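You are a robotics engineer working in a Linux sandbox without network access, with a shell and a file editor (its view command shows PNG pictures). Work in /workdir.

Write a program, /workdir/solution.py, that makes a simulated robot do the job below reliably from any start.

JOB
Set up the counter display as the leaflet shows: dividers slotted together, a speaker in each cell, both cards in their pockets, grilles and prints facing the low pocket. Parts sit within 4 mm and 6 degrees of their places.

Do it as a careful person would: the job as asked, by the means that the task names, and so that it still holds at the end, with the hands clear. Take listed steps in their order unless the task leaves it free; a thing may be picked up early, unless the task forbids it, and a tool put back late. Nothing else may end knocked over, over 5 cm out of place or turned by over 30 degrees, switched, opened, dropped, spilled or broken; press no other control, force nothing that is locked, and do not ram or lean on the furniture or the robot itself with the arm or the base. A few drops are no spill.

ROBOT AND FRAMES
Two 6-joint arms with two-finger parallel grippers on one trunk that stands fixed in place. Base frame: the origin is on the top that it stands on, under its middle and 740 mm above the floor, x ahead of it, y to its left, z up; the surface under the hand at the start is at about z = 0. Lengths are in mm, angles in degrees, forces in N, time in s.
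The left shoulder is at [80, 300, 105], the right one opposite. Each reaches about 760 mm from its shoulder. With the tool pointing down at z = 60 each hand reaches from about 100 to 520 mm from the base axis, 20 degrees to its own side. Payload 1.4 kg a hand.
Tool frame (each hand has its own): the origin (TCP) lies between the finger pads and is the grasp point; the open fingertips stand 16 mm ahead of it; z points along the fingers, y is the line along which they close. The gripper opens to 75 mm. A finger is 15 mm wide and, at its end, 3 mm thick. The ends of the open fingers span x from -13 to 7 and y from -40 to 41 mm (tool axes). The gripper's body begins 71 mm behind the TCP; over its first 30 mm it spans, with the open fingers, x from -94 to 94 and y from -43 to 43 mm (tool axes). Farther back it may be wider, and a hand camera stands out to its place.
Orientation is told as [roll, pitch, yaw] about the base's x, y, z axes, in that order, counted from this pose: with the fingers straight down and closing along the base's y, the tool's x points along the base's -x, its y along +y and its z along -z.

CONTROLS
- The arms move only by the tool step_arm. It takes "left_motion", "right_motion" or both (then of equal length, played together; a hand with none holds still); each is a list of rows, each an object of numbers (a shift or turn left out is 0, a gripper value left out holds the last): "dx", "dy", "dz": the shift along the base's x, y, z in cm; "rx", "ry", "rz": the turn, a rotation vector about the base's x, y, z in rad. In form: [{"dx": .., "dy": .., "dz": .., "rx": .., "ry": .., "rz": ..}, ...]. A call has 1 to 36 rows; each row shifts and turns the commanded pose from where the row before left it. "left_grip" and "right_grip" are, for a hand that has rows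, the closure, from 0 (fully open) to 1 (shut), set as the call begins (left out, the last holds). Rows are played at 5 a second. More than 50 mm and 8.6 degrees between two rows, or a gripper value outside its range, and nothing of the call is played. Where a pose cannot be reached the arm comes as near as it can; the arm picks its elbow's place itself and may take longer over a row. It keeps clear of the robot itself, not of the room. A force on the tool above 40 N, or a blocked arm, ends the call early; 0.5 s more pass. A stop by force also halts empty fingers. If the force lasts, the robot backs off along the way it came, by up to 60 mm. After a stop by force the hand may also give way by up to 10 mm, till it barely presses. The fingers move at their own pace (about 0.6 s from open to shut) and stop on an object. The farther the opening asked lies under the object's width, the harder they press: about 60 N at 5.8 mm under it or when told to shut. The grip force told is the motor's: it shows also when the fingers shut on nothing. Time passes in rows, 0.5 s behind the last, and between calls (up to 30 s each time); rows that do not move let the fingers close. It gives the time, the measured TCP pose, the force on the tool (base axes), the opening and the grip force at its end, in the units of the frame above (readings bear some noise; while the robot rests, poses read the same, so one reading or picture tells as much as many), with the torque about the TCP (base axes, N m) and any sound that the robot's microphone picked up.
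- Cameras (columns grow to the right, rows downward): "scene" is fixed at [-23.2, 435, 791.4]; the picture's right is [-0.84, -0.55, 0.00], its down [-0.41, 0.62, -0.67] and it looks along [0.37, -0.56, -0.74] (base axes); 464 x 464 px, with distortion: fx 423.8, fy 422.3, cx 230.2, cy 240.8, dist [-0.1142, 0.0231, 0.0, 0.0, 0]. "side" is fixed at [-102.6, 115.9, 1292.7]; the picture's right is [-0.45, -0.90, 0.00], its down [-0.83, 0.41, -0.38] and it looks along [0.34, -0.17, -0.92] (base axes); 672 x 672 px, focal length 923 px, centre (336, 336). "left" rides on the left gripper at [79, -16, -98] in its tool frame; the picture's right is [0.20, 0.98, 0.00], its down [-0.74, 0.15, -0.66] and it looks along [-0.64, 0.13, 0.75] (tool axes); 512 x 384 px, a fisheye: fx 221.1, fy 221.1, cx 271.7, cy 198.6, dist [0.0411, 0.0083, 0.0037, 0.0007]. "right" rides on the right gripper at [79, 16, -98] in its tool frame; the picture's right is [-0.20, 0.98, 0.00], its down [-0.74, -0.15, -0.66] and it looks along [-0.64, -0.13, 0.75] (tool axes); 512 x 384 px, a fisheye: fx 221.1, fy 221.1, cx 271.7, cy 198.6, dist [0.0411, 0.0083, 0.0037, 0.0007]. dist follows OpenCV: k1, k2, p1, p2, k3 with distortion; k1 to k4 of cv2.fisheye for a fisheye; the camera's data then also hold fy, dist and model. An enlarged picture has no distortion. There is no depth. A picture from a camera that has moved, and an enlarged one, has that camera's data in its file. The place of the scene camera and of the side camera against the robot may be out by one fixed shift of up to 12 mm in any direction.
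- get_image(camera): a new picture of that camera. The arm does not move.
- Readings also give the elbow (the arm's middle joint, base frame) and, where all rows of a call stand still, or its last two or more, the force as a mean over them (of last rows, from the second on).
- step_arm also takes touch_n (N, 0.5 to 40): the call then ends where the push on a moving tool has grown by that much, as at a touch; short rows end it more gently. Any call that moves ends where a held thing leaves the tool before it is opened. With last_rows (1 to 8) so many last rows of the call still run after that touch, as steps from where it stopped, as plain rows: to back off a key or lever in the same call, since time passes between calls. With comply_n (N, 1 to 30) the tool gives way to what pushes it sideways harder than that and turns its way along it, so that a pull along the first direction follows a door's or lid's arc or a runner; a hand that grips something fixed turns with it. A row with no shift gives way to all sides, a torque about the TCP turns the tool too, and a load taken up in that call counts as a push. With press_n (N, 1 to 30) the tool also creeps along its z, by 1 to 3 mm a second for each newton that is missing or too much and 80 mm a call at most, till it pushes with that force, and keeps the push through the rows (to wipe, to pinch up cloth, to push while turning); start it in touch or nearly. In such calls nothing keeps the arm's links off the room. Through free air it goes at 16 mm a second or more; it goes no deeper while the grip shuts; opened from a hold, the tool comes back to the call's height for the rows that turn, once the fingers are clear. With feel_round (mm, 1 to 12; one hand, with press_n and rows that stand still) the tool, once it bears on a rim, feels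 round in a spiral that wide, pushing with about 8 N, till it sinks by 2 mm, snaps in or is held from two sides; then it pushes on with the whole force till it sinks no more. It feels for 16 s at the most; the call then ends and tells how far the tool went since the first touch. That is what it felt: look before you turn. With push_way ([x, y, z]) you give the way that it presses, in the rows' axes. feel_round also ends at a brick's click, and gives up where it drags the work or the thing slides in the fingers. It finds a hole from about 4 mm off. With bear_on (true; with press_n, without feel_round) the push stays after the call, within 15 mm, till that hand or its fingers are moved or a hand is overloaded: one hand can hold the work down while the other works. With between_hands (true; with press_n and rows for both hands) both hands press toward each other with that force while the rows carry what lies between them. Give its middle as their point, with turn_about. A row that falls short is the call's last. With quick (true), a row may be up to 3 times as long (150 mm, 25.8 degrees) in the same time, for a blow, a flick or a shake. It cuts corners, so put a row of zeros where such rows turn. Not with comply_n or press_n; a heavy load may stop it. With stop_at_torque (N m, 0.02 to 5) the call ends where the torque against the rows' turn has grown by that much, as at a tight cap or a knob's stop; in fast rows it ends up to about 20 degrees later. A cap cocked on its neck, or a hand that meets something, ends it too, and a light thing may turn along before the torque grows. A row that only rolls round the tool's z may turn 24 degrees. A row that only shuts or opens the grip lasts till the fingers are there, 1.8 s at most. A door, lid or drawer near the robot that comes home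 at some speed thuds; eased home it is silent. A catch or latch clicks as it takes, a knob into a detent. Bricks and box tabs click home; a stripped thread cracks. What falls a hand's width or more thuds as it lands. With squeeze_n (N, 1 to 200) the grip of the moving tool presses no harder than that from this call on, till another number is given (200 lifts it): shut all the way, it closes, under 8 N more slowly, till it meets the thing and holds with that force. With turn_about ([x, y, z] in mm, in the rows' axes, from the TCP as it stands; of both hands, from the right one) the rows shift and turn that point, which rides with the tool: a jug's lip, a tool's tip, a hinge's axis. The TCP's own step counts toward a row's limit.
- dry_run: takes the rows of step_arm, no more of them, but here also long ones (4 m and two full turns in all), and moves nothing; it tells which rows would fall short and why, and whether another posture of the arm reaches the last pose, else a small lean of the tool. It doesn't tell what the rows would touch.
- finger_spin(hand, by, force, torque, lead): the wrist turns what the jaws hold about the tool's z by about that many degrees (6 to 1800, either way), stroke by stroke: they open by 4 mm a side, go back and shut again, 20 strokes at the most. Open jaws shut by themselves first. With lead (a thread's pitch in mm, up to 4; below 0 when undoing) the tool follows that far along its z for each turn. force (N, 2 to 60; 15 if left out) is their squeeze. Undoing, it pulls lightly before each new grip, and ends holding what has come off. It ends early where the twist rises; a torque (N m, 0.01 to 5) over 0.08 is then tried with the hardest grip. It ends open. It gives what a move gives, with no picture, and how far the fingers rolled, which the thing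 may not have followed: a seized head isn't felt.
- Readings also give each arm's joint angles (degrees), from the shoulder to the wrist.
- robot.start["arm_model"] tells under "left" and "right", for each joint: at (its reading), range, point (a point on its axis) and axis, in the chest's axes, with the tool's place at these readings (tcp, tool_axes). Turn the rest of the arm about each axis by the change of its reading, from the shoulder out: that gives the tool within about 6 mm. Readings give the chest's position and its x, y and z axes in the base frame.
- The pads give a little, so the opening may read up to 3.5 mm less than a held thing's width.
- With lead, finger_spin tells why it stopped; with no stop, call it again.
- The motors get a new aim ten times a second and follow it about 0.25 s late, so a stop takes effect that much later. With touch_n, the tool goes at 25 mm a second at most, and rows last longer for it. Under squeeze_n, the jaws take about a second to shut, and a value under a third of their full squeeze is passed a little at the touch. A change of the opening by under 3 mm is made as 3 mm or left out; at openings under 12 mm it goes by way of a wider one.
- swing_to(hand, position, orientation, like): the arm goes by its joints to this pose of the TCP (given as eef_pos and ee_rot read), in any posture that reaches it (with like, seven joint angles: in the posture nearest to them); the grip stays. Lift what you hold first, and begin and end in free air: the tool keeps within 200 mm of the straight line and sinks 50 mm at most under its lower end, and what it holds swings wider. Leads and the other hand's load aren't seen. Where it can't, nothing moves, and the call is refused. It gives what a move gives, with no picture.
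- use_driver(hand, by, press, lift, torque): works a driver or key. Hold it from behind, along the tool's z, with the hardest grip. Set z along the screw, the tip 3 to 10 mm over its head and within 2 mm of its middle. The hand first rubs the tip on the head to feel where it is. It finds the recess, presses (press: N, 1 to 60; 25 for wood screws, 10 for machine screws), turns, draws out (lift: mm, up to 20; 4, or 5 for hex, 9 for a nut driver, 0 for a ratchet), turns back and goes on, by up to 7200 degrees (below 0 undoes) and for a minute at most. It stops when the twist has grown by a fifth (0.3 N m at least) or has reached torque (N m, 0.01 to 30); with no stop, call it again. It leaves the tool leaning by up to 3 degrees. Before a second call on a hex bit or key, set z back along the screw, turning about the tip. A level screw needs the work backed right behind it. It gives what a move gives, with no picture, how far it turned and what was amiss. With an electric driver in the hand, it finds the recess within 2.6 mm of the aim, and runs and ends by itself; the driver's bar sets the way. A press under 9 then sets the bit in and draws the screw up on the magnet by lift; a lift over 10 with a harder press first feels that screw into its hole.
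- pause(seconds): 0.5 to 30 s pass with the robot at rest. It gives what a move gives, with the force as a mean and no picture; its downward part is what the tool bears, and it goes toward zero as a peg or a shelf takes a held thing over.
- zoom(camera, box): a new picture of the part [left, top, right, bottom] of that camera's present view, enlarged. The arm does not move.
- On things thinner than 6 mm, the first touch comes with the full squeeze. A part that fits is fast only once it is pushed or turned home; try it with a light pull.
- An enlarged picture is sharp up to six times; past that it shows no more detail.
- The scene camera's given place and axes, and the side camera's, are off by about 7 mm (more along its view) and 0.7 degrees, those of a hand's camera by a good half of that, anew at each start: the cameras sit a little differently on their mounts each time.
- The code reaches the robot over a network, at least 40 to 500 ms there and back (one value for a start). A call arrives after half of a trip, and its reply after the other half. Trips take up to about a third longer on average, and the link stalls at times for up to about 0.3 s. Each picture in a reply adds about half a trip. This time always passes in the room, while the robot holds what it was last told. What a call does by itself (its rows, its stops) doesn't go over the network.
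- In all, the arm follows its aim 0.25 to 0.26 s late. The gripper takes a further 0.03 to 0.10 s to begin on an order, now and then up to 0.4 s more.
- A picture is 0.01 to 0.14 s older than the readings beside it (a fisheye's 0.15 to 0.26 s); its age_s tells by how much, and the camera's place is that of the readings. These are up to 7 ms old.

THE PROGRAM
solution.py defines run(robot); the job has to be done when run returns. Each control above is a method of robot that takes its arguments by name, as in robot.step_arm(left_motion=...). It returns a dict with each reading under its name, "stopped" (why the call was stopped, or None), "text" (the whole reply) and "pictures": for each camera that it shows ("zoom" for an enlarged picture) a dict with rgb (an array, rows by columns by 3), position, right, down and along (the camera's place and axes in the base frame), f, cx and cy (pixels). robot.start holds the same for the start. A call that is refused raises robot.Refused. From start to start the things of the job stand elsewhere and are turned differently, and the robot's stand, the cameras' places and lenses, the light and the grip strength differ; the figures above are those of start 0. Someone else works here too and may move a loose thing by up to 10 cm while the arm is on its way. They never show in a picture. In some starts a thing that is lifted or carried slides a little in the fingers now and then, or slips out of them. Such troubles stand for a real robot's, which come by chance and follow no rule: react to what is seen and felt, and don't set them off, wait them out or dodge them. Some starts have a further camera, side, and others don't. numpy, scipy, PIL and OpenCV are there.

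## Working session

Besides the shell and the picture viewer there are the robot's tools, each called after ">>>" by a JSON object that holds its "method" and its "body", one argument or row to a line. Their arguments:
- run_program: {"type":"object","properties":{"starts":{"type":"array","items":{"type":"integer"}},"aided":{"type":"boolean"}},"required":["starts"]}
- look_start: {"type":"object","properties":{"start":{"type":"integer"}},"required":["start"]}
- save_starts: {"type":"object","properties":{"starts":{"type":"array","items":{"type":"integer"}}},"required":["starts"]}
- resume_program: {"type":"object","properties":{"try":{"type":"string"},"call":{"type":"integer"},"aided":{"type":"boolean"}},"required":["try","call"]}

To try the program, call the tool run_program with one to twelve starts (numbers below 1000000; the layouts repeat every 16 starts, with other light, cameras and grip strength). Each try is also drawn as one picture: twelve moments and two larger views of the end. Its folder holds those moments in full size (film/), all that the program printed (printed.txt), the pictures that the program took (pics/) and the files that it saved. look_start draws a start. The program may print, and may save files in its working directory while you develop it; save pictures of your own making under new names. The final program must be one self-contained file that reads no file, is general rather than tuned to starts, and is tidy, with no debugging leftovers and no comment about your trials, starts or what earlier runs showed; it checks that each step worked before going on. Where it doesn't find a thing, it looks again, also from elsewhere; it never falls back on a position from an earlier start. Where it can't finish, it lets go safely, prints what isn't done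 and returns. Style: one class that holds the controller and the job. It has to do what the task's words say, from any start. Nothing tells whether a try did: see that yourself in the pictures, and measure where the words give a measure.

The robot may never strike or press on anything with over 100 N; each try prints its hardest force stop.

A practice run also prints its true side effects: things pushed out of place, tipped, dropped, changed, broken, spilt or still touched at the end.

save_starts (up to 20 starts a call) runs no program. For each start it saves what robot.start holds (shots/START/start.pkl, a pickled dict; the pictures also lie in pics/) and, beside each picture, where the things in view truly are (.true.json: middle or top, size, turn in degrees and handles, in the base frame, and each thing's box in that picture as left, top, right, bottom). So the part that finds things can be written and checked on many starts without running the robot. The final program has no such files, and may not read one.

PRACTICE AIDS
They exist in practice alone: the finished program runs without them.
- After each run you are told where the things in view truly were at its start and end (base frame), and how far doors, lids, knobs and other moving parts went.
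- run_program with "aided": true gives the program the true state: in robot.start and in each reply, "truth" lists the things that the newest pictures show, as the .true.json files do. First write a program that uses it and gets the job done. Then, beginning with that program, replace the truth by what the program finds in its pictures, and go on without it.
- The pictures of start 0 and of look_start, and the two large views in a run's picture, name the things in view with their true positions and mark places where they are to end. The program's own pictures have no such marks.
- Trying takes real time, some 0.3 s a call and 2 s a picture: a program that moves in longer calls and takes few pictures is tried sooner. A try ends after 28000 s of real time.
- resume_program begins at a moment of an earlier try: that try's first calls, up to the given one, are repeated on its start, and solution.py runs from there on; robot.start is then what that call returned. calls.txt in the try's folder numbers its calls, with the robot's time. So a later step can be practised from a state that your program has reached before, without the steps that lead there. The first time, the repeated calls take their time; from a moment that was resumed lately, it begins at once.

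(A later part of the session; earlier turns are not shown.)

```bash
cd /workdir; python3 -c "
import pickle,cv2,numpy as np
for cam,sz in (('scene',464),('side',500)):
  for part in range(2):
    ims=[]
    for s in range(part*8,part*8+8):
        d=pickle.load(open(f'shots/{s}/start.pkl','rb'))
        im=d['pictures'][cam]['rgb'][:,:,::-1].copy()
        im=cv2.resize(im,(sz,sz),interpolation=cv2.INTER_AREA)
        cv2.putText(im,str(s),(5,25),0,1,(0,0,255),2)
        ims.append(im)
    cv2.imwrite(f'v/{cam}{part}.png',np.vstack([np.hstack(ims[:4]),np.hstack(ims[4:])]))
for s in range(16):
    d=pickle.load(open(f'shots/{s}/start.pkl','rb'))
    print(s,{k:(v['rgb'].shape[:2],v['position'],v['f']) for k,v in d['pictures'].items() if k in('scene','side')}, d['left_eef_pos'],d['right_eef_pos'],d['chest position'])
"
```

```text
0 {'scene': ((464, 464), array([-23.2, 435. , 791.4]), 423.8), 'side': ((672, 672), array([-102.6,  115.9, 1292.7]), 923.2)} [396.6, 295.8, 115.2] [396.8, -295.6, 120.5] [0.2, -0.1, 105.0]
1 {'scene': ((464, 464), array([-197.9,  622.6, 1055.4]), 566.6), 'side': ((672, 672), array([-48.2,  51.1, 961.5]), 671.9)} [396.5, 295.8, 115.5] [397.6, -295.8, 120.3] [0.1, -0.0, 104.9]
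2 {'scene': ((464, 464), array([-280.8,  510.7,  599.9]), 431.1), 'side': ((672, 672), array([ 19.1, 159.8, 996.9]), 668.7)} [396.4, 295.3, 114.7] [397.7, -295.2, 120.2] [0.1, -0.1, 105.2]
3 {'scene': ((464, 464), array([354.8, 834. , 599.6]), 473.3), 'side': ((672, 672), array([  25.5, -149.1,  986.6]), 667.3)} [398.3, 295.2, 114.3] [398.8, -296.2, 126.8] [0.1, -0.0, 105.0]
4 {'scene': ((464, 464), array([  49.6, -723.2,  627.3]), 433.2), 'side': ((672, 672), array([116. , 185.5, 976.8]), 637.0)} [397.6, 295.8, 120.3] [397.7, -295.6, 120.4] [-0.2, 0.1, 104.9]
5 {'scene': ((464, 464), array([-954.4, 1255. , 1325.2]), 566.6), 'side': ((672, 672), array([100.9, 179.9, 997.8]), 684.6)} [397.6, 295.7, 126.5] [398.4, -296.1, 127.4] [-0.1, 0.0, 104.9]
6 {'scene': ((464, 464), array([-89.7, 443.1, 830.7]), 505.8), 'side': ((672, 672), array([ -30.2,  149.7, 1361.5]), 848.5)} [398.0, 294.8, 105.5] [398.0, -296.4, 120.7] [-0.1, -0.0, 105.1]
7 {'scene': ((464, 464), array([ 609.2,  679.6, 1059.2]), 566.6), 'side': ((672, 672), array([ 13.4,  68.9, 970.7]), 650.6)} [396.8, 295.4, 119.4] [397.8, -295.9, 120.6] [0.0, 0.1, 105.0]
8 {'scene': ((464, 464), array([-73.7, 290.7, 855.7]), 408.0), 'side': ((672, 672), array([ 512.9,  253.1, 1305. ]), 923.2)} [397.7, 295.9, 119.2] [398.5, -295.4, 127.3] [-0.0, -0.0, 104.9]
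9 {'scene': ((464, 464), array([ -39.8, -330.3,  849.6]), 457.9), 'side': ((672, 672), array([ -70.5,  178.9, 1297.7]), 923.2)} [393.8, 295.6, 109.1] [397.9, -296.1, 120.5] [0.1, 0.1, 105.0]
10 {'scene': ((464, 464), array([-307.1, -745.5, 1479.8]), 566.6), 'side': ((672, 672), array([379. , 265.7, 959. ]), 767.0)} [393.4, 295.4, 115.4] [398.5, -295.8, 120.0] [0.0, -0.0, 105.0]
11 {'scene': ((464, 464), array([  137.6, -1052.9,  1317.4]), 566.6), 'side': ((672, 672), array([  88.8, -205.6,  983.3]), 675.3)} [394.9, 296.1, 126.9] [399.8, -295.8, 126.9] [0.1, -0.0, 105.0]
12 {'scene': ((464, 464), array([-11.5, 513.4, 841.6]), 438.4), 'side': ((672, 672), array([-173.9, -408.1, 1340.7]), 923.2)} [398.0, 295.2, 108.4] [396.4, -296.0, 123.3] [-0.0, -0.0, 105.1]
13 {'scene': ((464, 464), array([-905.2, 1128.5, 1460.5]), 566.6), 'side': ((672, 672), array([ 78.2, 131. , 988.2]), 633.2)} [396.3, 296.3, 117.7] [397.2, -295.6, 121.0] [-0.0, 0.1, 105.2]
14 {'scene': ((464, 464), array([ 567.6,  981.5, 1344.5]), 566.6), 'side': ((672, 672), array([ 77.8, 177. , 949.7]), 562.0)} [396.7, 295.2, 130.0] [397.7, -296.3, 126.6] [-0.1, 0.1, 105.1]
15 {'scene': ((464, 464), array([-497.6,  903.3, 1203.1]), 566.6), 'side': ((672, 672), array([ 71. ,  75.9, 993.3]), 651.5)} [397.0, 295.3, 125.4] [397.7, -295.7, 120.8] [0.2, -0.0, 105.2]
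```

View /workdir/v/side0.png

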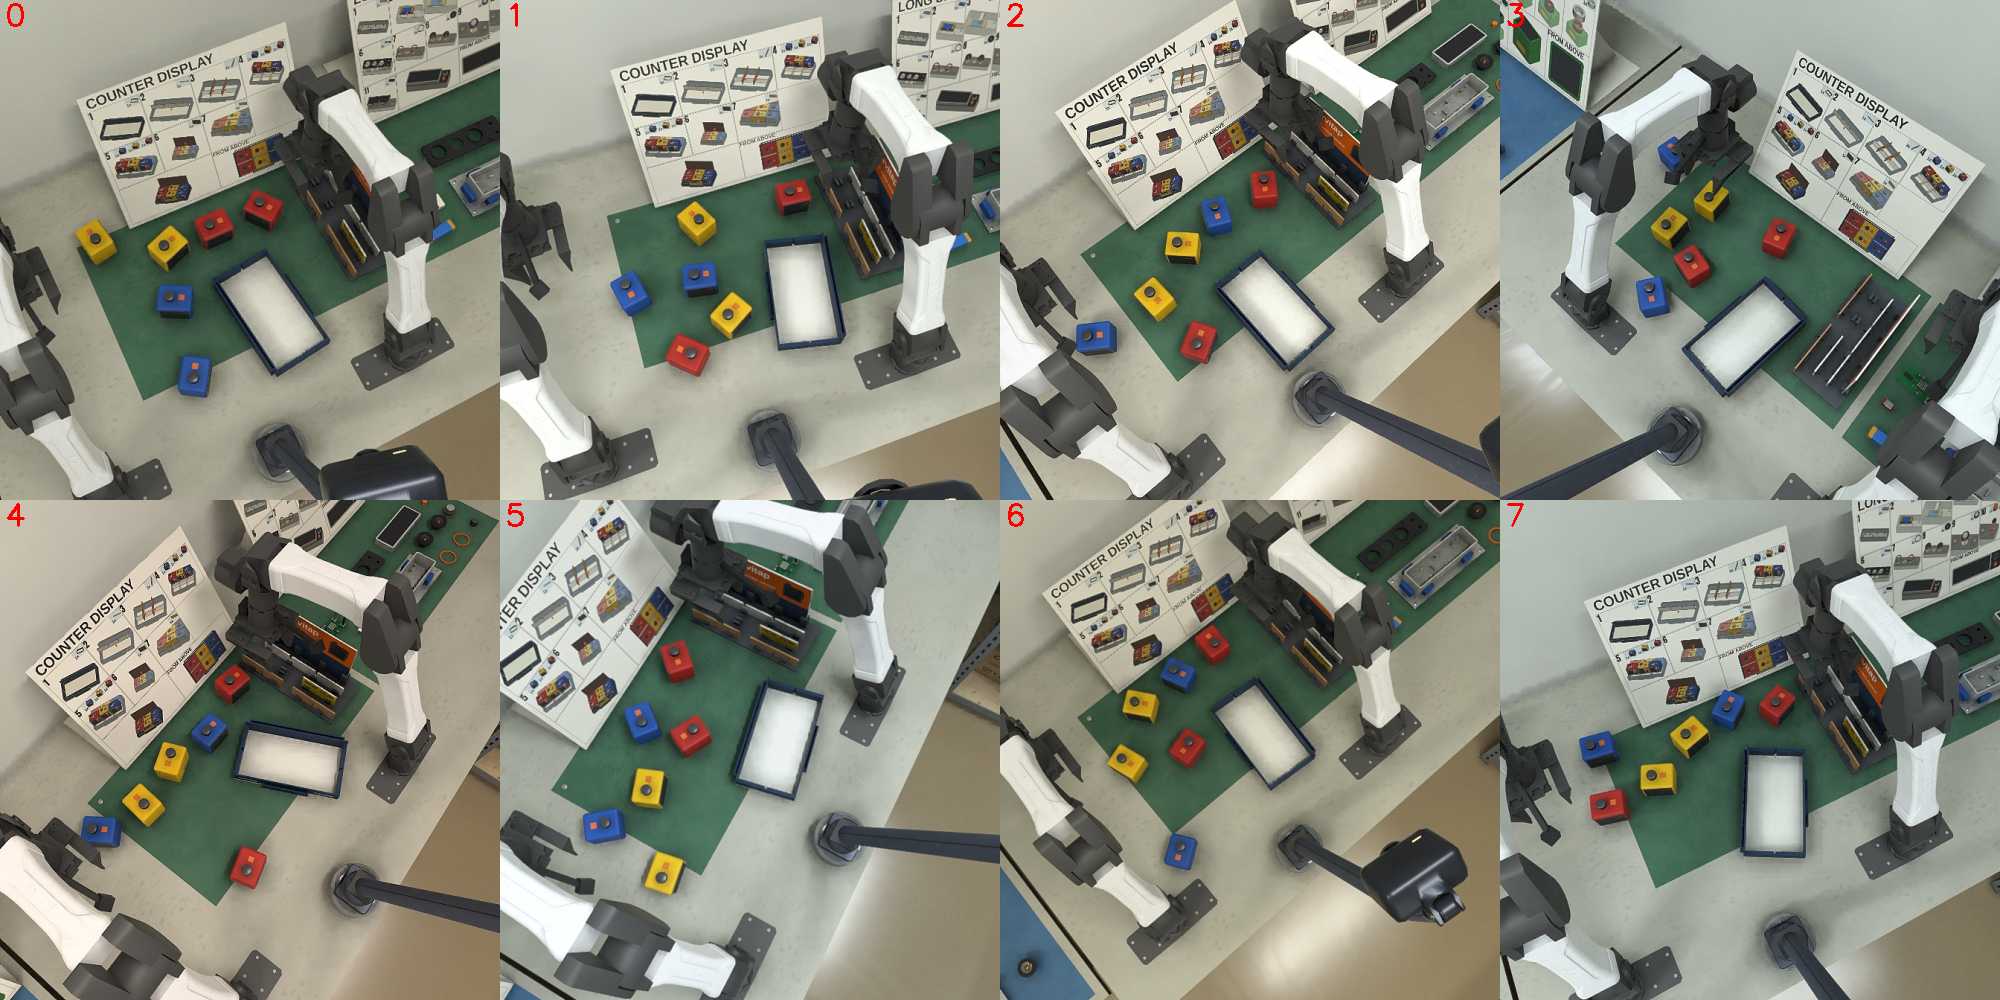

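View /workdir/v/side1.png

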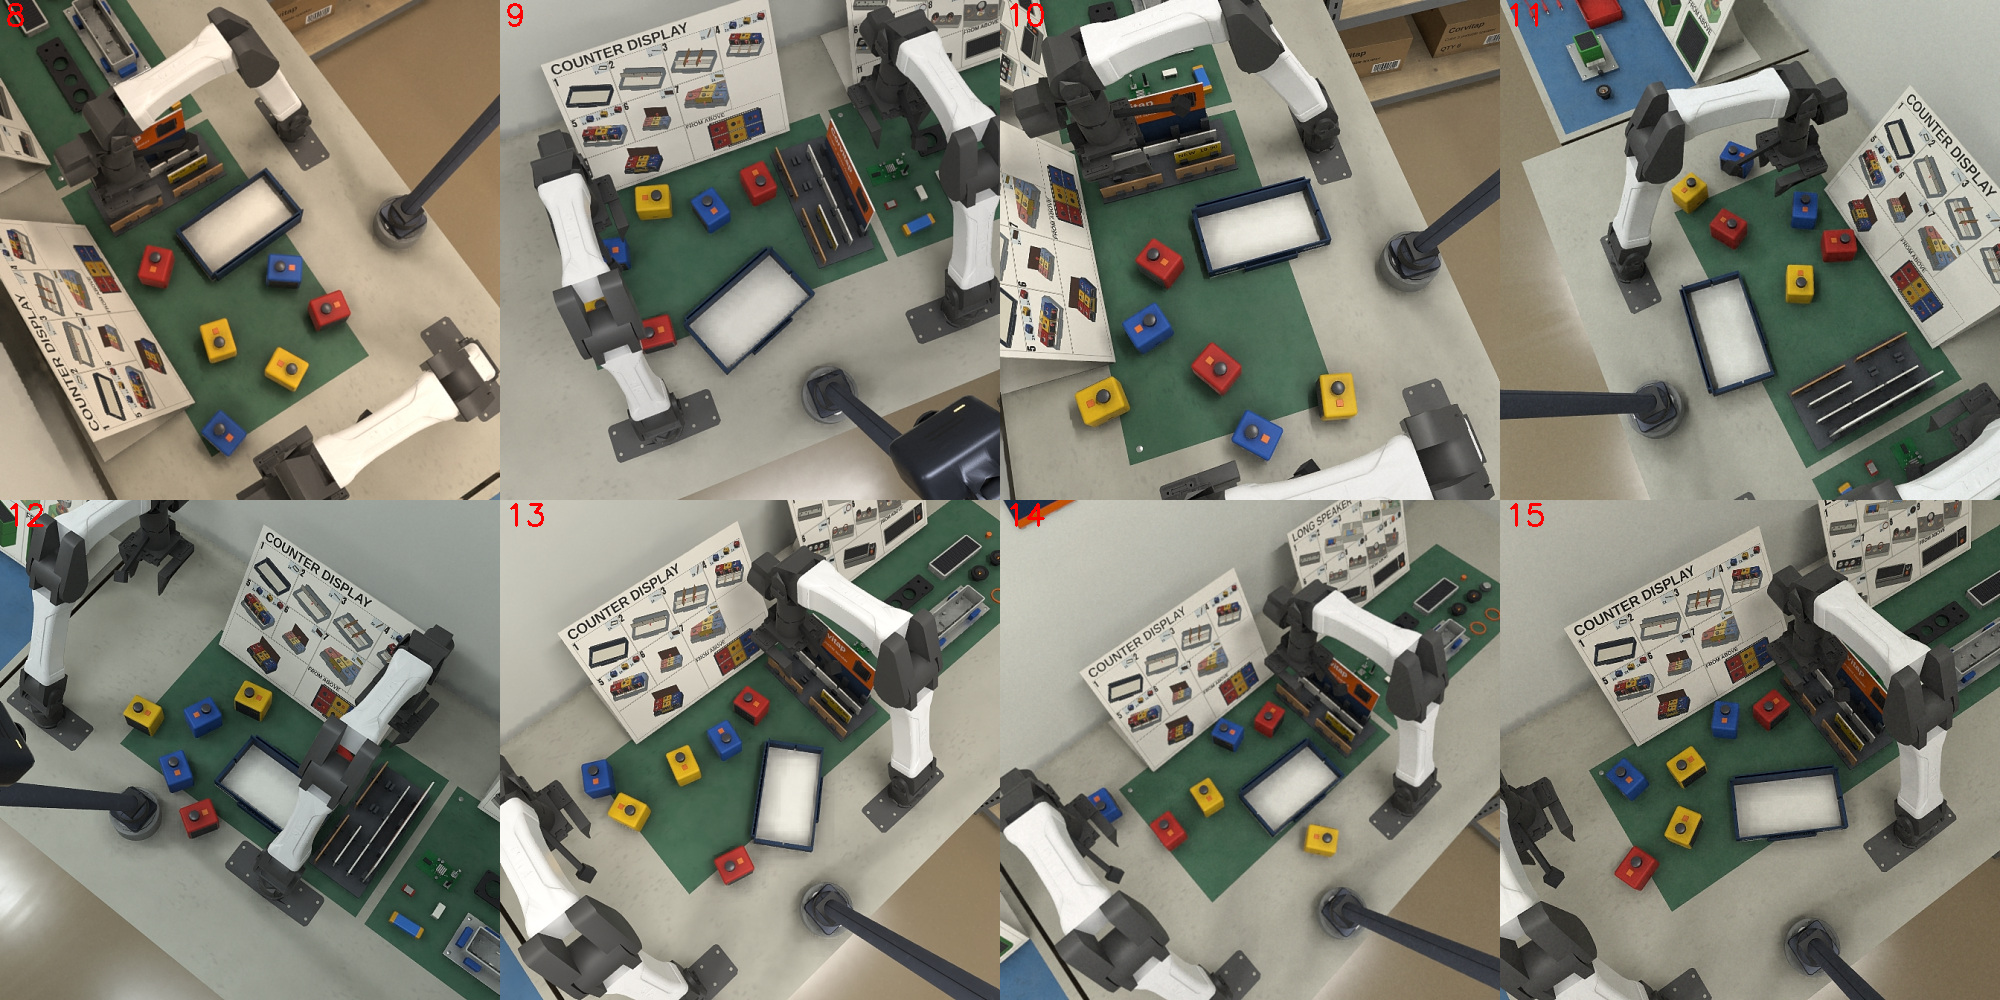

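View /workdir/v/scene0.png

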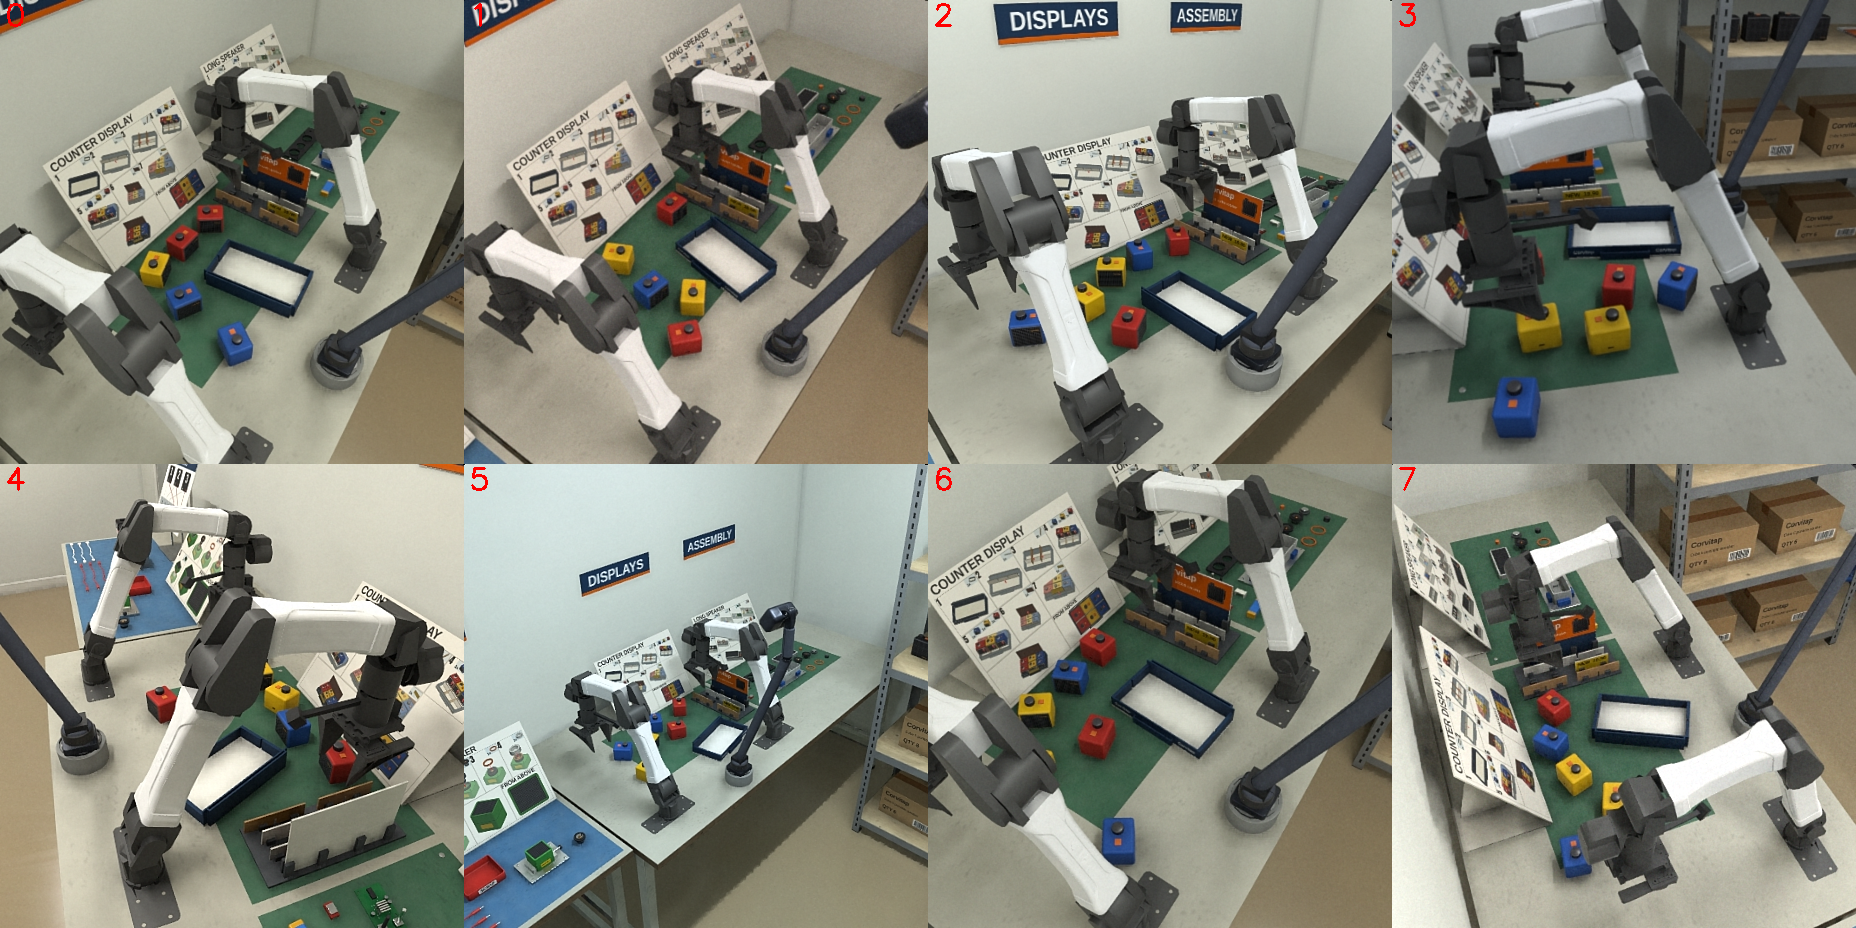

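```bash
cd /workdir; cat > solution.py <<'E'
import numpy as np, cv2
def run(robot):
    def z(cam,box,name):
        r=robot.zoom(camera=cam,box=box)
        p=r['pictures']['zoom']
        print(name,p['rgb'].shape,{k:v for k,v in p.items() if k!='rgb'})
        cv2.imwrite(name+'.png',p['rgb'][:,:,::-1])
        return r
    r=z('side',[50,10,400,260],'leaf')
    print(r['text'])
    z('side',[60,70,200,210],'leaf1')
    z('side',[170,40,310,180],'leaf2')
    z('side',[250,10,390,150],'leaf3')
    z('side',[90,130,230,270],'leaf4')
    z('side',[250,100,390,240],'leaf5')
    z('side',[240,320,430,510],'tray')
    z('side',[350,150,520,370],'rack')
    z('side',[170,230,230,290],'sp')
    r=robot.zoom(camera='right',box=[150,50,350,250]);p=r['pictures']['zoom'];print(p['rgb'].shape,{k:v for k,v in p.items() if k!='rgb'})
    r=robot.get_image(camera='right');print(r['text'])
    r=robot.step_arm(left_motion=[{'dz':2}]*3,right_motion=[{'dz':2}]*3);print(r['text']); print(r.keys(), r['pictures'].keys())
    print([m for m in dir(robot) if not m.startswith('_')])
E
```

```text
(no output)
```

>>> {"method": "run_program", "body": {
  "starts": [9]
}}

```text
start 9: the program ran to its end; ended at 6 s after 12 calls; force stops 0; side effects: none; picture: runs/002_start9/film.png
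truly, at the start (base frame, mm): blue display tray middle [201.0, 78.0, 21.0], turned -69.0 degrees; long divider middle [365.0, -156.0, 21.0], turned -180.0 degrees; short divider middle [436.0, -92.0, 21.0], turned -180.0 degrees; short divider middle [294.0, -92.0, 21.0], turned -180.0 degrees; small red speaker middle [434.0, -31.0, 34.0], turned 5.0 degrees; small red speaker middle [219.0, 259.0, 34.0], turned -95.0 degrees; small yellow speaker middle [472.0, 177.0, 34.0], turned 74.0 degrees; small yellow speaker middle [298.0, 343.0, 34.0], turned 102.0 degrees; small blue speaker middle [414.0, 78.0, 34.0], turned -166.0 degrees; small blue speaker middle [396.0, 290.0, 34.0], turned -102.0 degrees; header card middle [365.0, -188.0, 74.0], turned -180.0 degrees; price card middle [300.0, -124.0, 24.0], turned -180.0 degrees; circuit board middle [375.0, -295.0, 22.0], turned -93.0 degrees; white battery clip middle [305.0, -335.0, 7.0], turned -90.0 degrees; red wireless module middle [305.0, -268.0, 5.0], turned -90.0 degrees; battery pack middle [245.0, -300.0, 8.0], turned -86.0 degrees
truly, at the end (base frame, mm): blue display tray middle [201.0, 78.0, 21.0], turned -69.0 degrees; long divider middle [365.0, -156.0, 21.0], turned -180.0 degrees; short divider middle [436.0, -92.0, 21.0], turned -180.0 degrees; short divider middle [294.0, -92.0, 21.0], turned -180.0 degrees; small red speaker middle [434.0, -31.0, 34.0], turned 5.0 degrees; small red speaker middle [219.0, 259.0, 34.0], turned -95.0 degrees; small yellow speaker middle [472.0, 177.0, 34.0], turned 74.0 degrees; small yellow speaker middle [298.0, 343.0, 34.0], turned 102.0 degrees; small blue speaker middle [414.0, 78.0, 34.0], turned -166.0 degrees; small blue speaker middle [396.0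, 290.0, 34.0], turned -102.0 degrees; header card middle [365.0, -188.0, 74.0], turned -180.0 degrees; price card middle [300.0, -124.0, 24.0], turned -180.0 degrees; circuit board middle [375.0, -295.0, 22.0], turned -93.0 degrees; white battery clip middle [305.0, -335.0, 7.0], turned -90.0 degrees; red wireless module middle [305.0, -268.0, 5.0], turned -90.0 degrees; battery pack middle [245.0, -300.0, 8.0], turned -86.0 degrees
ray([ -70.5,  178.9, 1297.7]), 'right': array([-0.3543, -0.9351,  0.    ]), 'down': array([-0.892 ,  0.338 , -0.3002]), 'along': array([ 0.2807, -0.1064, -0.9539]), 'f': 3265.0, 'cx': 339.5, 'cy': 56.6, 'age_s': 0.082}
rack (672, 672, 3) {'position': array([ -70.5,  178.9, 1297.7]), 'right': array([-0.3543, -0.9351,  0.    ]), 'down': array([-0.892 ,  0.338 , -0.3002]), 'along': array([ 0.2807, -0.1064, -0.9539]), 'f': 2819.8, 'cx': 33.6, 'cy': 568.1, 'age_s': 0.087}
sp (672, 672, 3) {'position': array([ -70.5,  178.9, 1297.7]), 'right': array([-0.3543, -0.9351,  0.    ]), 'down': array([-0.892 ,  0.338 , -0.3002]), 'along': array([ 0.2807, -0.1064, -0.9539]), 'f': 10339.3, 'cx': 1859.2, 'cy': 1187.2, 'age_s': 0.082}
(512, 512, 3) {'position': array([ 321.3, -280.3,  220.5]), 'right': array([ 2.046e-01,  9.788e-01, -7.000e-04]), 'down': array([ 0.7545, -0.1573,  0.6373]), 'along': array([ 0.6237, -0.1309, -0.7706]), 'f': 452.1, 'cx': 319.2, 'cy': 392.0, 'age_s': 0.224}
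taken
clock: 6.2
left_eef_pos: [394.3, 295.2, 148.5]
left_ee_rot: [-0.3, 1.1, -0.1]
left_wrist_force: [-1.3, -0.4, 0.0]
left_torque: [-0.02, -0.01, -0.04]
left_grip_width: 75.0
left_grasp_force: 0.1
left_joint angles: [0.6, 25.7, 0.0, 67.7, 87.6, 89.7, 0.5]
left_elbow: [195.0, 299.1, 343.0]
right_eef_pos: [410.0, -295.7, 145.9]
right_ee_rot: [0.3, -2.1, -0.1]
right_wrist_force: [-5.9, 0.0, -4.1]
right_torque: [-0.01, -0.38, 0.0]
right_grip_width: 75.0
right_grasp_force: 0.1
right_joint angles: [0.5, 26.4, 0.0, 66.9, 84.7, 89.7, 0.6]
right_elbow: [197.1, -299.0, 342.0]
right hand out of reach, approached as far as the arm can: row 2 (row 2: joint 4 at its end (1 is at the shoulder); short by 14.0 mm and 0.0 degrees)
left joints allow a turn about the tool's z of: [0.0, 0.0]
right joints allow a turn about the tool's z of: [120.0, -120.0]
chest position: [0.1, 0.1, 105.0]
chest axes: [[1.0, 0.0, 0.0], [0.0, 1.0, 0.0], [0.0, 0.0, 1.0]]
dict_keys(['stopped', 'text', 'clock', 'left_eef_pos', 'left_ee_rot', 'left_wrist_force', 'left_torque', 'left_grip_width', 'left_grasp_force', 'left_joint angles', 'left_elbow', 'right_eef_pos', 'right_ee_rot', 'right_wrist_force', 'right_torque', 'right_grip_width', 'right_grasp_force', 'right_joint angles', 'right_elbow', 'right hand out of reach, approached as far as the arm can', "left joints allow a turn about the tool's z of", "right joints allow a turn about the tool's z of", 'chest position', 'chest axes', 'pictures']) dict_keys([])
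['Refused', 'start']
```

```bash
cd /workdir; ls -R runs/002_start9 | head -60; cd runs/002_start9; python3 -c "
import cv2,numpy as np,glob
f=lambda n:cv2.imread(glob.glob('**/'+n+'.png',recursive=True)[0])
cv2.imwrite('/workdir/v/a.png',np.vstack([np.hstack([f('leaf1'),f('leaf2'),f('leaf3')]),np.hstack([f('leaf4'),f('leaf5'),f('leaf')])]))
cv2.imwrite('/workdir/v/b.png',np.hstack([f('tray'),f('rack'),f('sp')]))
"
```

```text
runs/002_start9:
calls.txt
film
film.png
leaf.png
leaf1.png
leaf2.png
leaf3.png
leaf4.png
leaf5.png
pics
printed.txt
rack.png
solution.py
sp.png
tray.png

runs/002_start9/film:
00_0s.png
01_0s.png
02_0s.png
03_6s.png
04_6s.png
05_6s.png
06_6s.png
07_6s.png
08_6s.png
09_6s.png
10_6s.png
11_6s.png

runs/002_start9/pics:
000_left.json
000_left.png
000_right.json
000_right.png
000_scene.json
000_scene.png
000_side.json
000_side.png
001_zoom.json
001_zoom.png
002_zoom.json
002_zoom.png
003_zoom.json
003_zoom.png
004_zoom.json
004_zoom.png
005_zoom.json
005_zoom.png
006_zoom.json
006_zoom.png
007_zoom.json
007_zoom.png
008_zoom.json
008_zoom.png
009_zoom.json
009_zoom.png
010_zoom.json
010_zoom.png
```

View /workdir/v/a.png

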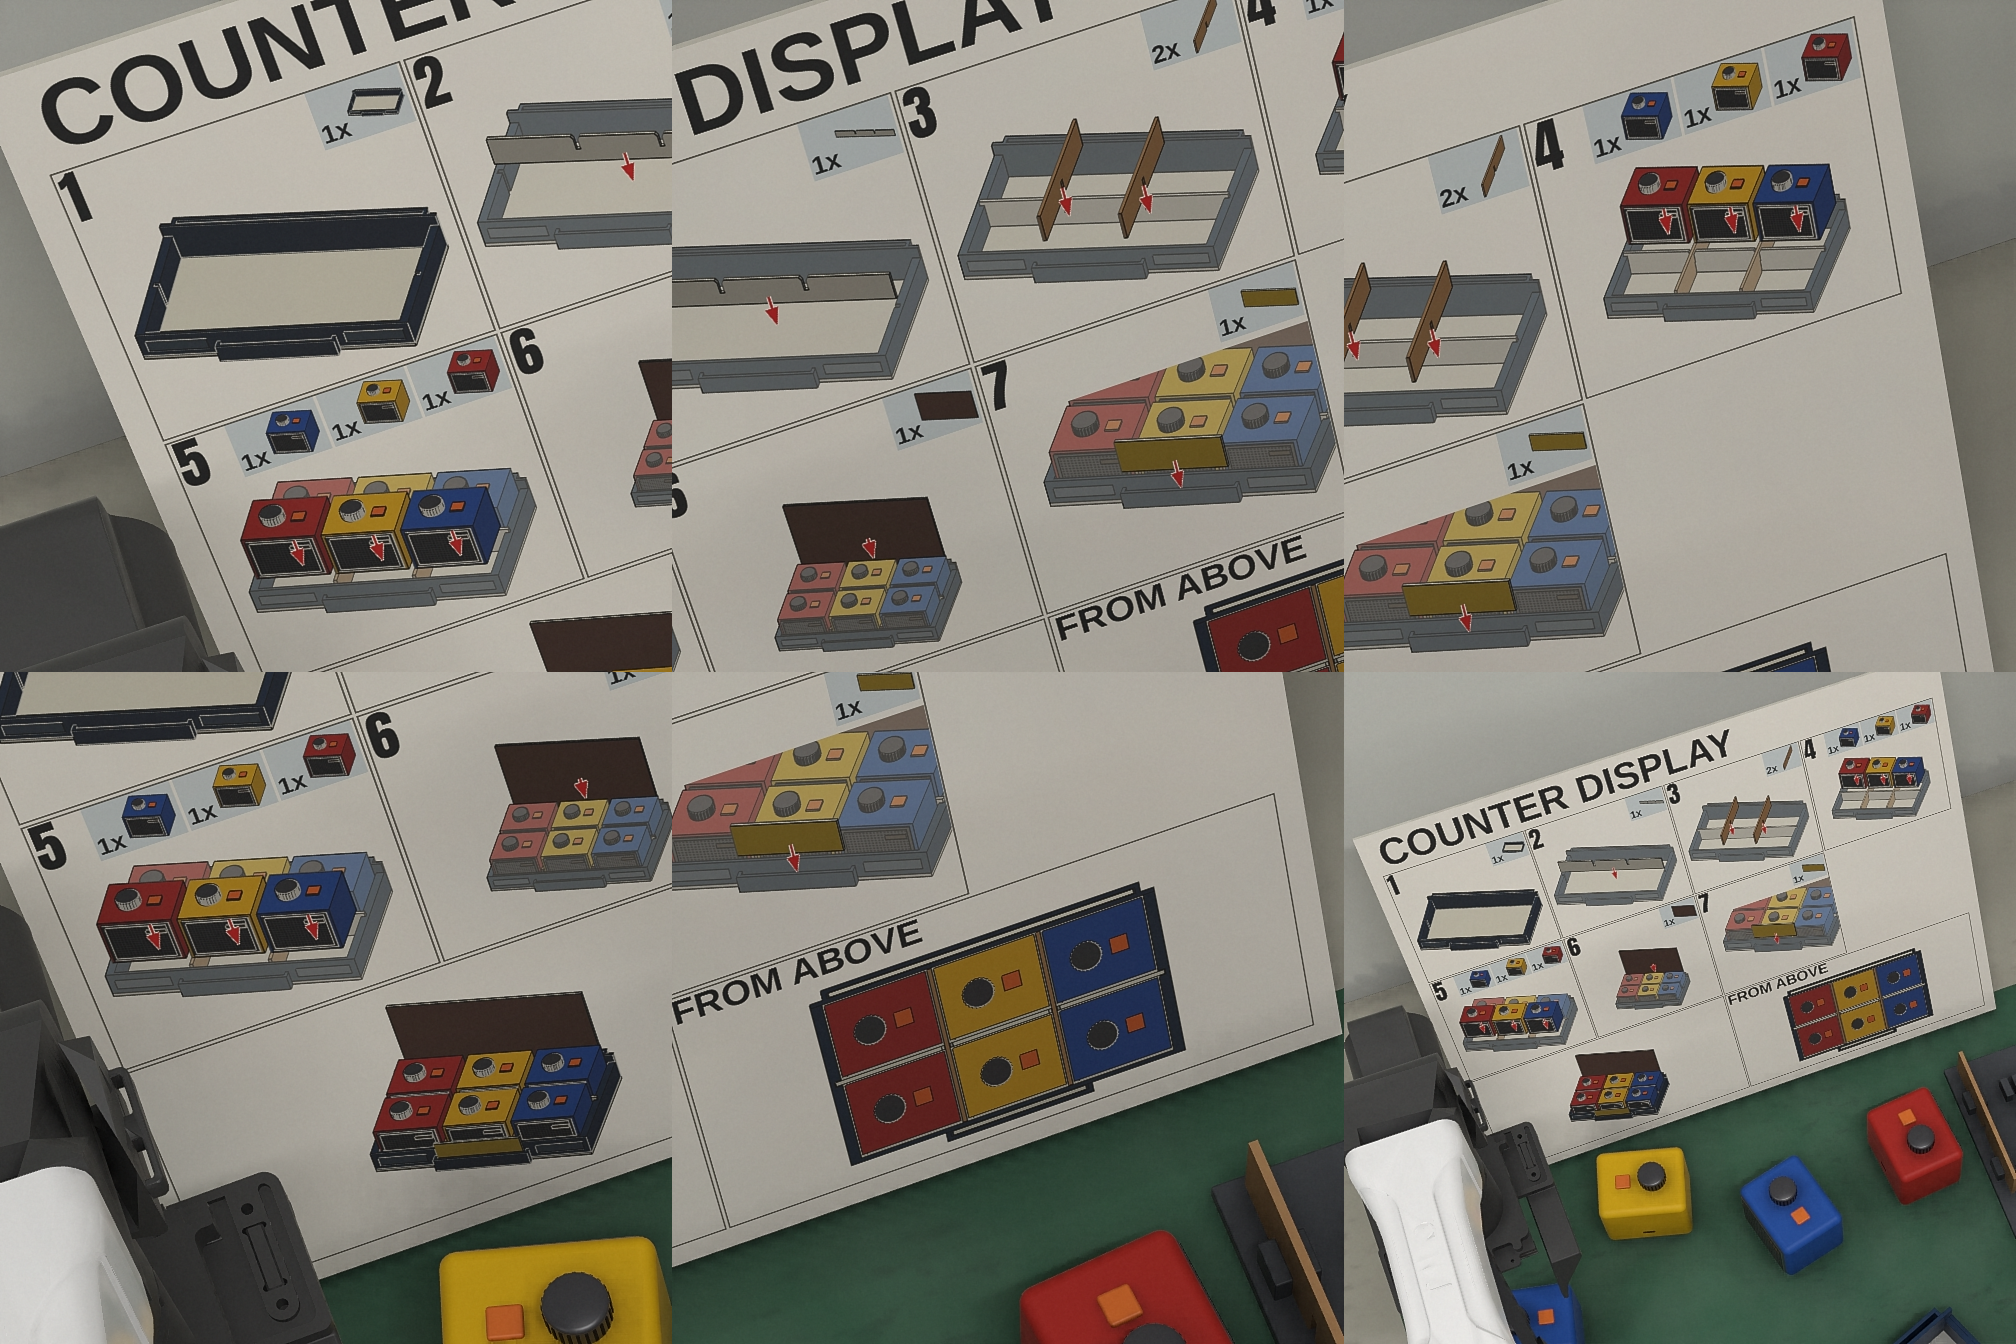

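View /workdir/v/b.png

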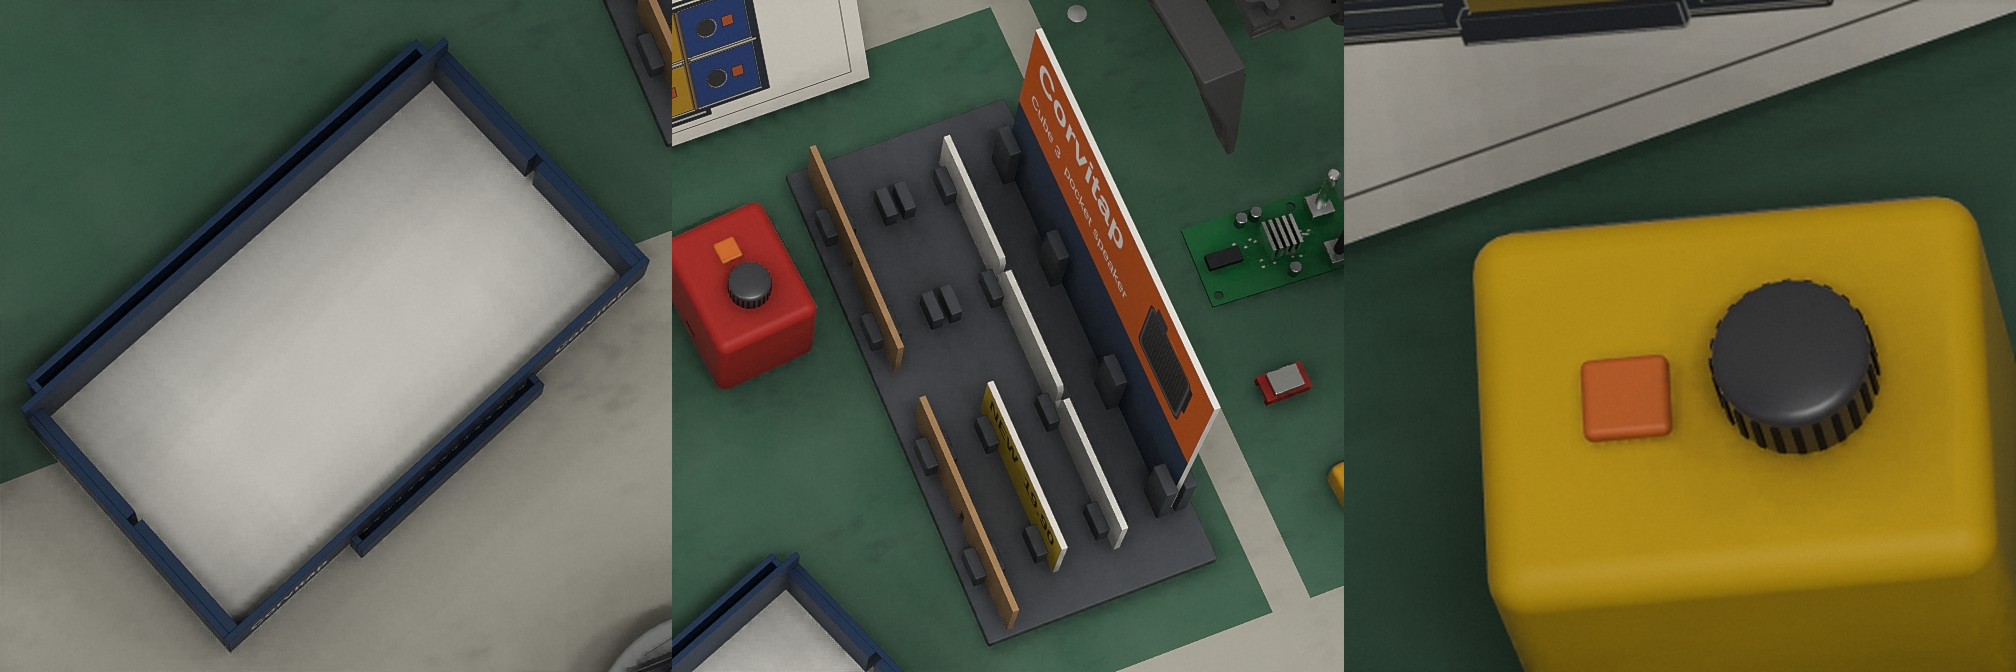

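View /workdir/runs/002_start9/film.png

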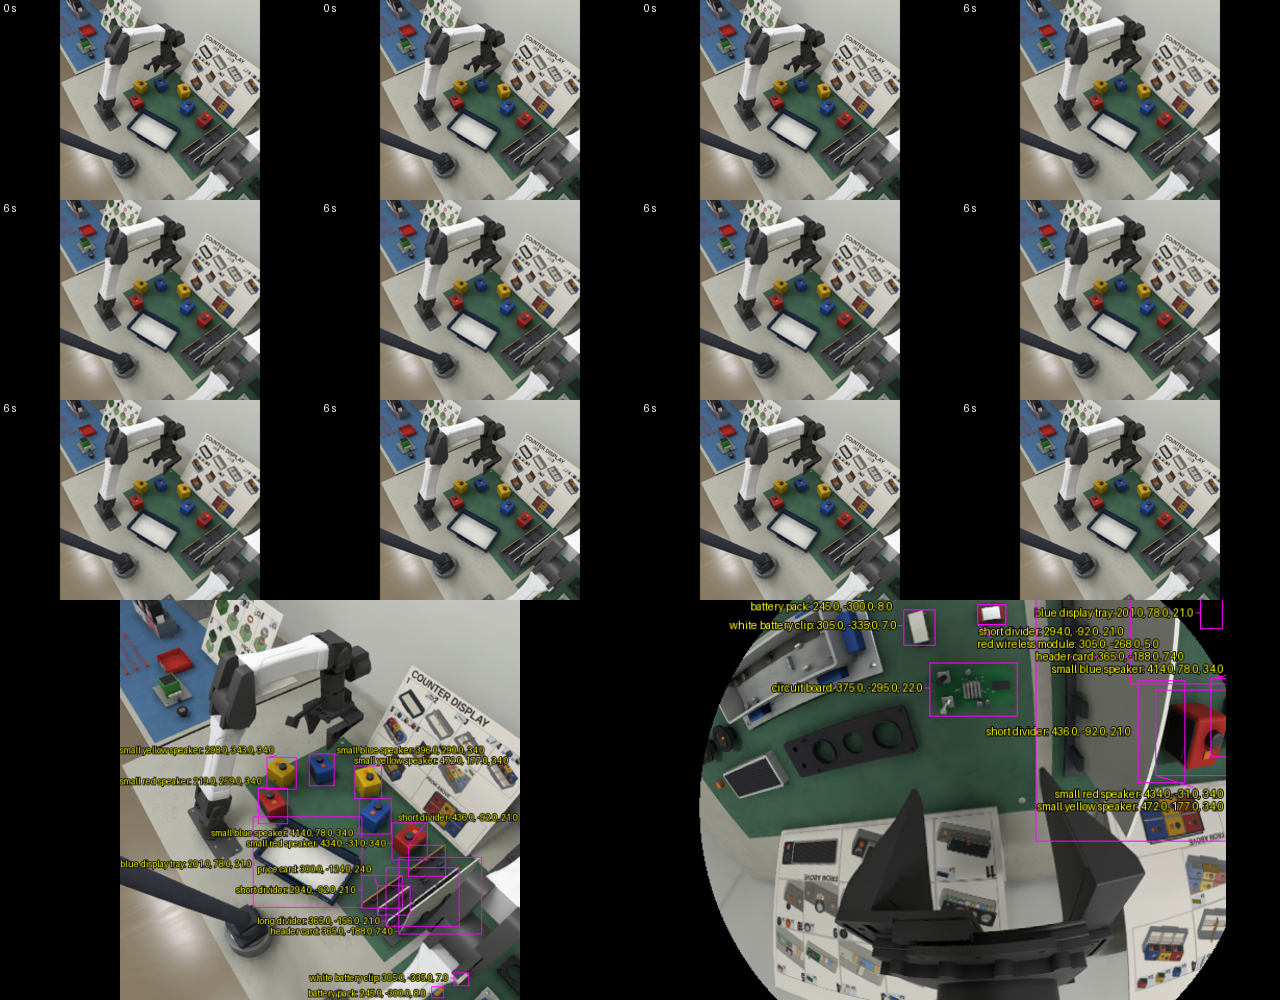

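>>> {"method": "save_starts", "body": {
  "starts": [16,17,18,19,20,21,22,23,24,25,26,27,28,29,30,31,1032,20033,300034,400035]
}}

```text
shots/16: start.pkl, pics/000_scene.true.json, pics/000_right.true.json, pics/000_left.true.json, pics/000_side.true.json
shots/17: start.pkl, pics/000_scene.true.json, pics/000_right.true.json, pics/000_left.true.json, pics/000_side.true.json
shots/18: start.pkl, pics/000_scene.true.json, pics/000_right.true.json, pics/000_left.true.json, pics/000_side.true.json
shots/19: start.pkl, pics/000_scene.true.json, pics/000_right.true.json, pics/000_left.true.json, pics/000_side.true.json
shots/20: start.pkl, pics/000_scene.true.json, pics/000_right.true.json, pics/000_left.true.json, pics/000_side.true.json
shots/21: start.pkl, pics/000_scene.true.json, pics/000_right.true.json, pics/000_left.true.json, pics/000_side.true.json
shots/22: start.pkl, pics/000_scene.true.json, pics/000_right.true.json, pics/000_left.true.json, pics/000_side.true.json
shots/23: start.pkl, pics/000_scene.true.json, pics/000_right.true.json, pics/000_left.true.json, pics/000_side.true.json
shots/24: start.pkl, pics/000_scene.true.json, pics/000_right.true.json, pics/000_left.true.json, pics/000_side.true.json
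shots/25: start.pkl, pics/000_scene.true.json, pics/000_right.true.json, pics/000_left.true.json, pics/000_side.true.json
shots/26: start.pkl, pics/000_scene.true.json, pics/000_right.true.json, pics/000_left.true.json, pics/000_side.true.json
shots/27: start.pkl, pics/000_scene.true.json, pics/000_right.true.json, pics/000_left.true.json, pics/000_side.true.json
shots/28: start.pkl, pics/000_scene.true.json, pics/000_right.true.json, pics/000_left.true.json, pics/000_side.true.json
shots/29: start.pkl, pics/000_scene.true.json, pics/000_right.true.json, pics/000_left.true.json, pics/000_side.true.json
shots/30: start.pkl, pics/000_scene.true.json, pics/000_right.true.json, pics/000_left.true.json, pics/000_side.true.json
shots/31: start.pkl, pics/000_scene.true.json, pics/000_right.true.json, pics/000_left.true.json, pics/000_side.true.json
shots/1032: start.pkl, pics/000_scene.true.json, pics/000_right.true.json, pics/000_left.true.json, pics/000_side.true.json
shots/20033: start.pkl, pics/000_scene.true.json, pics/000_right.true.json, pics/000_left.true.json, pics/000_side.true.json
shots/300034: start.pkl, pics/000_scene.true.json, pics/000_right.true.json, pics/000_left.true.json, pics/000_side.true.json
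shots/400035: start.pkl, pics/000_scene.true.json, pics/000_right.true.json, pics/000_left.true.json, pics/000_side.true.json
```

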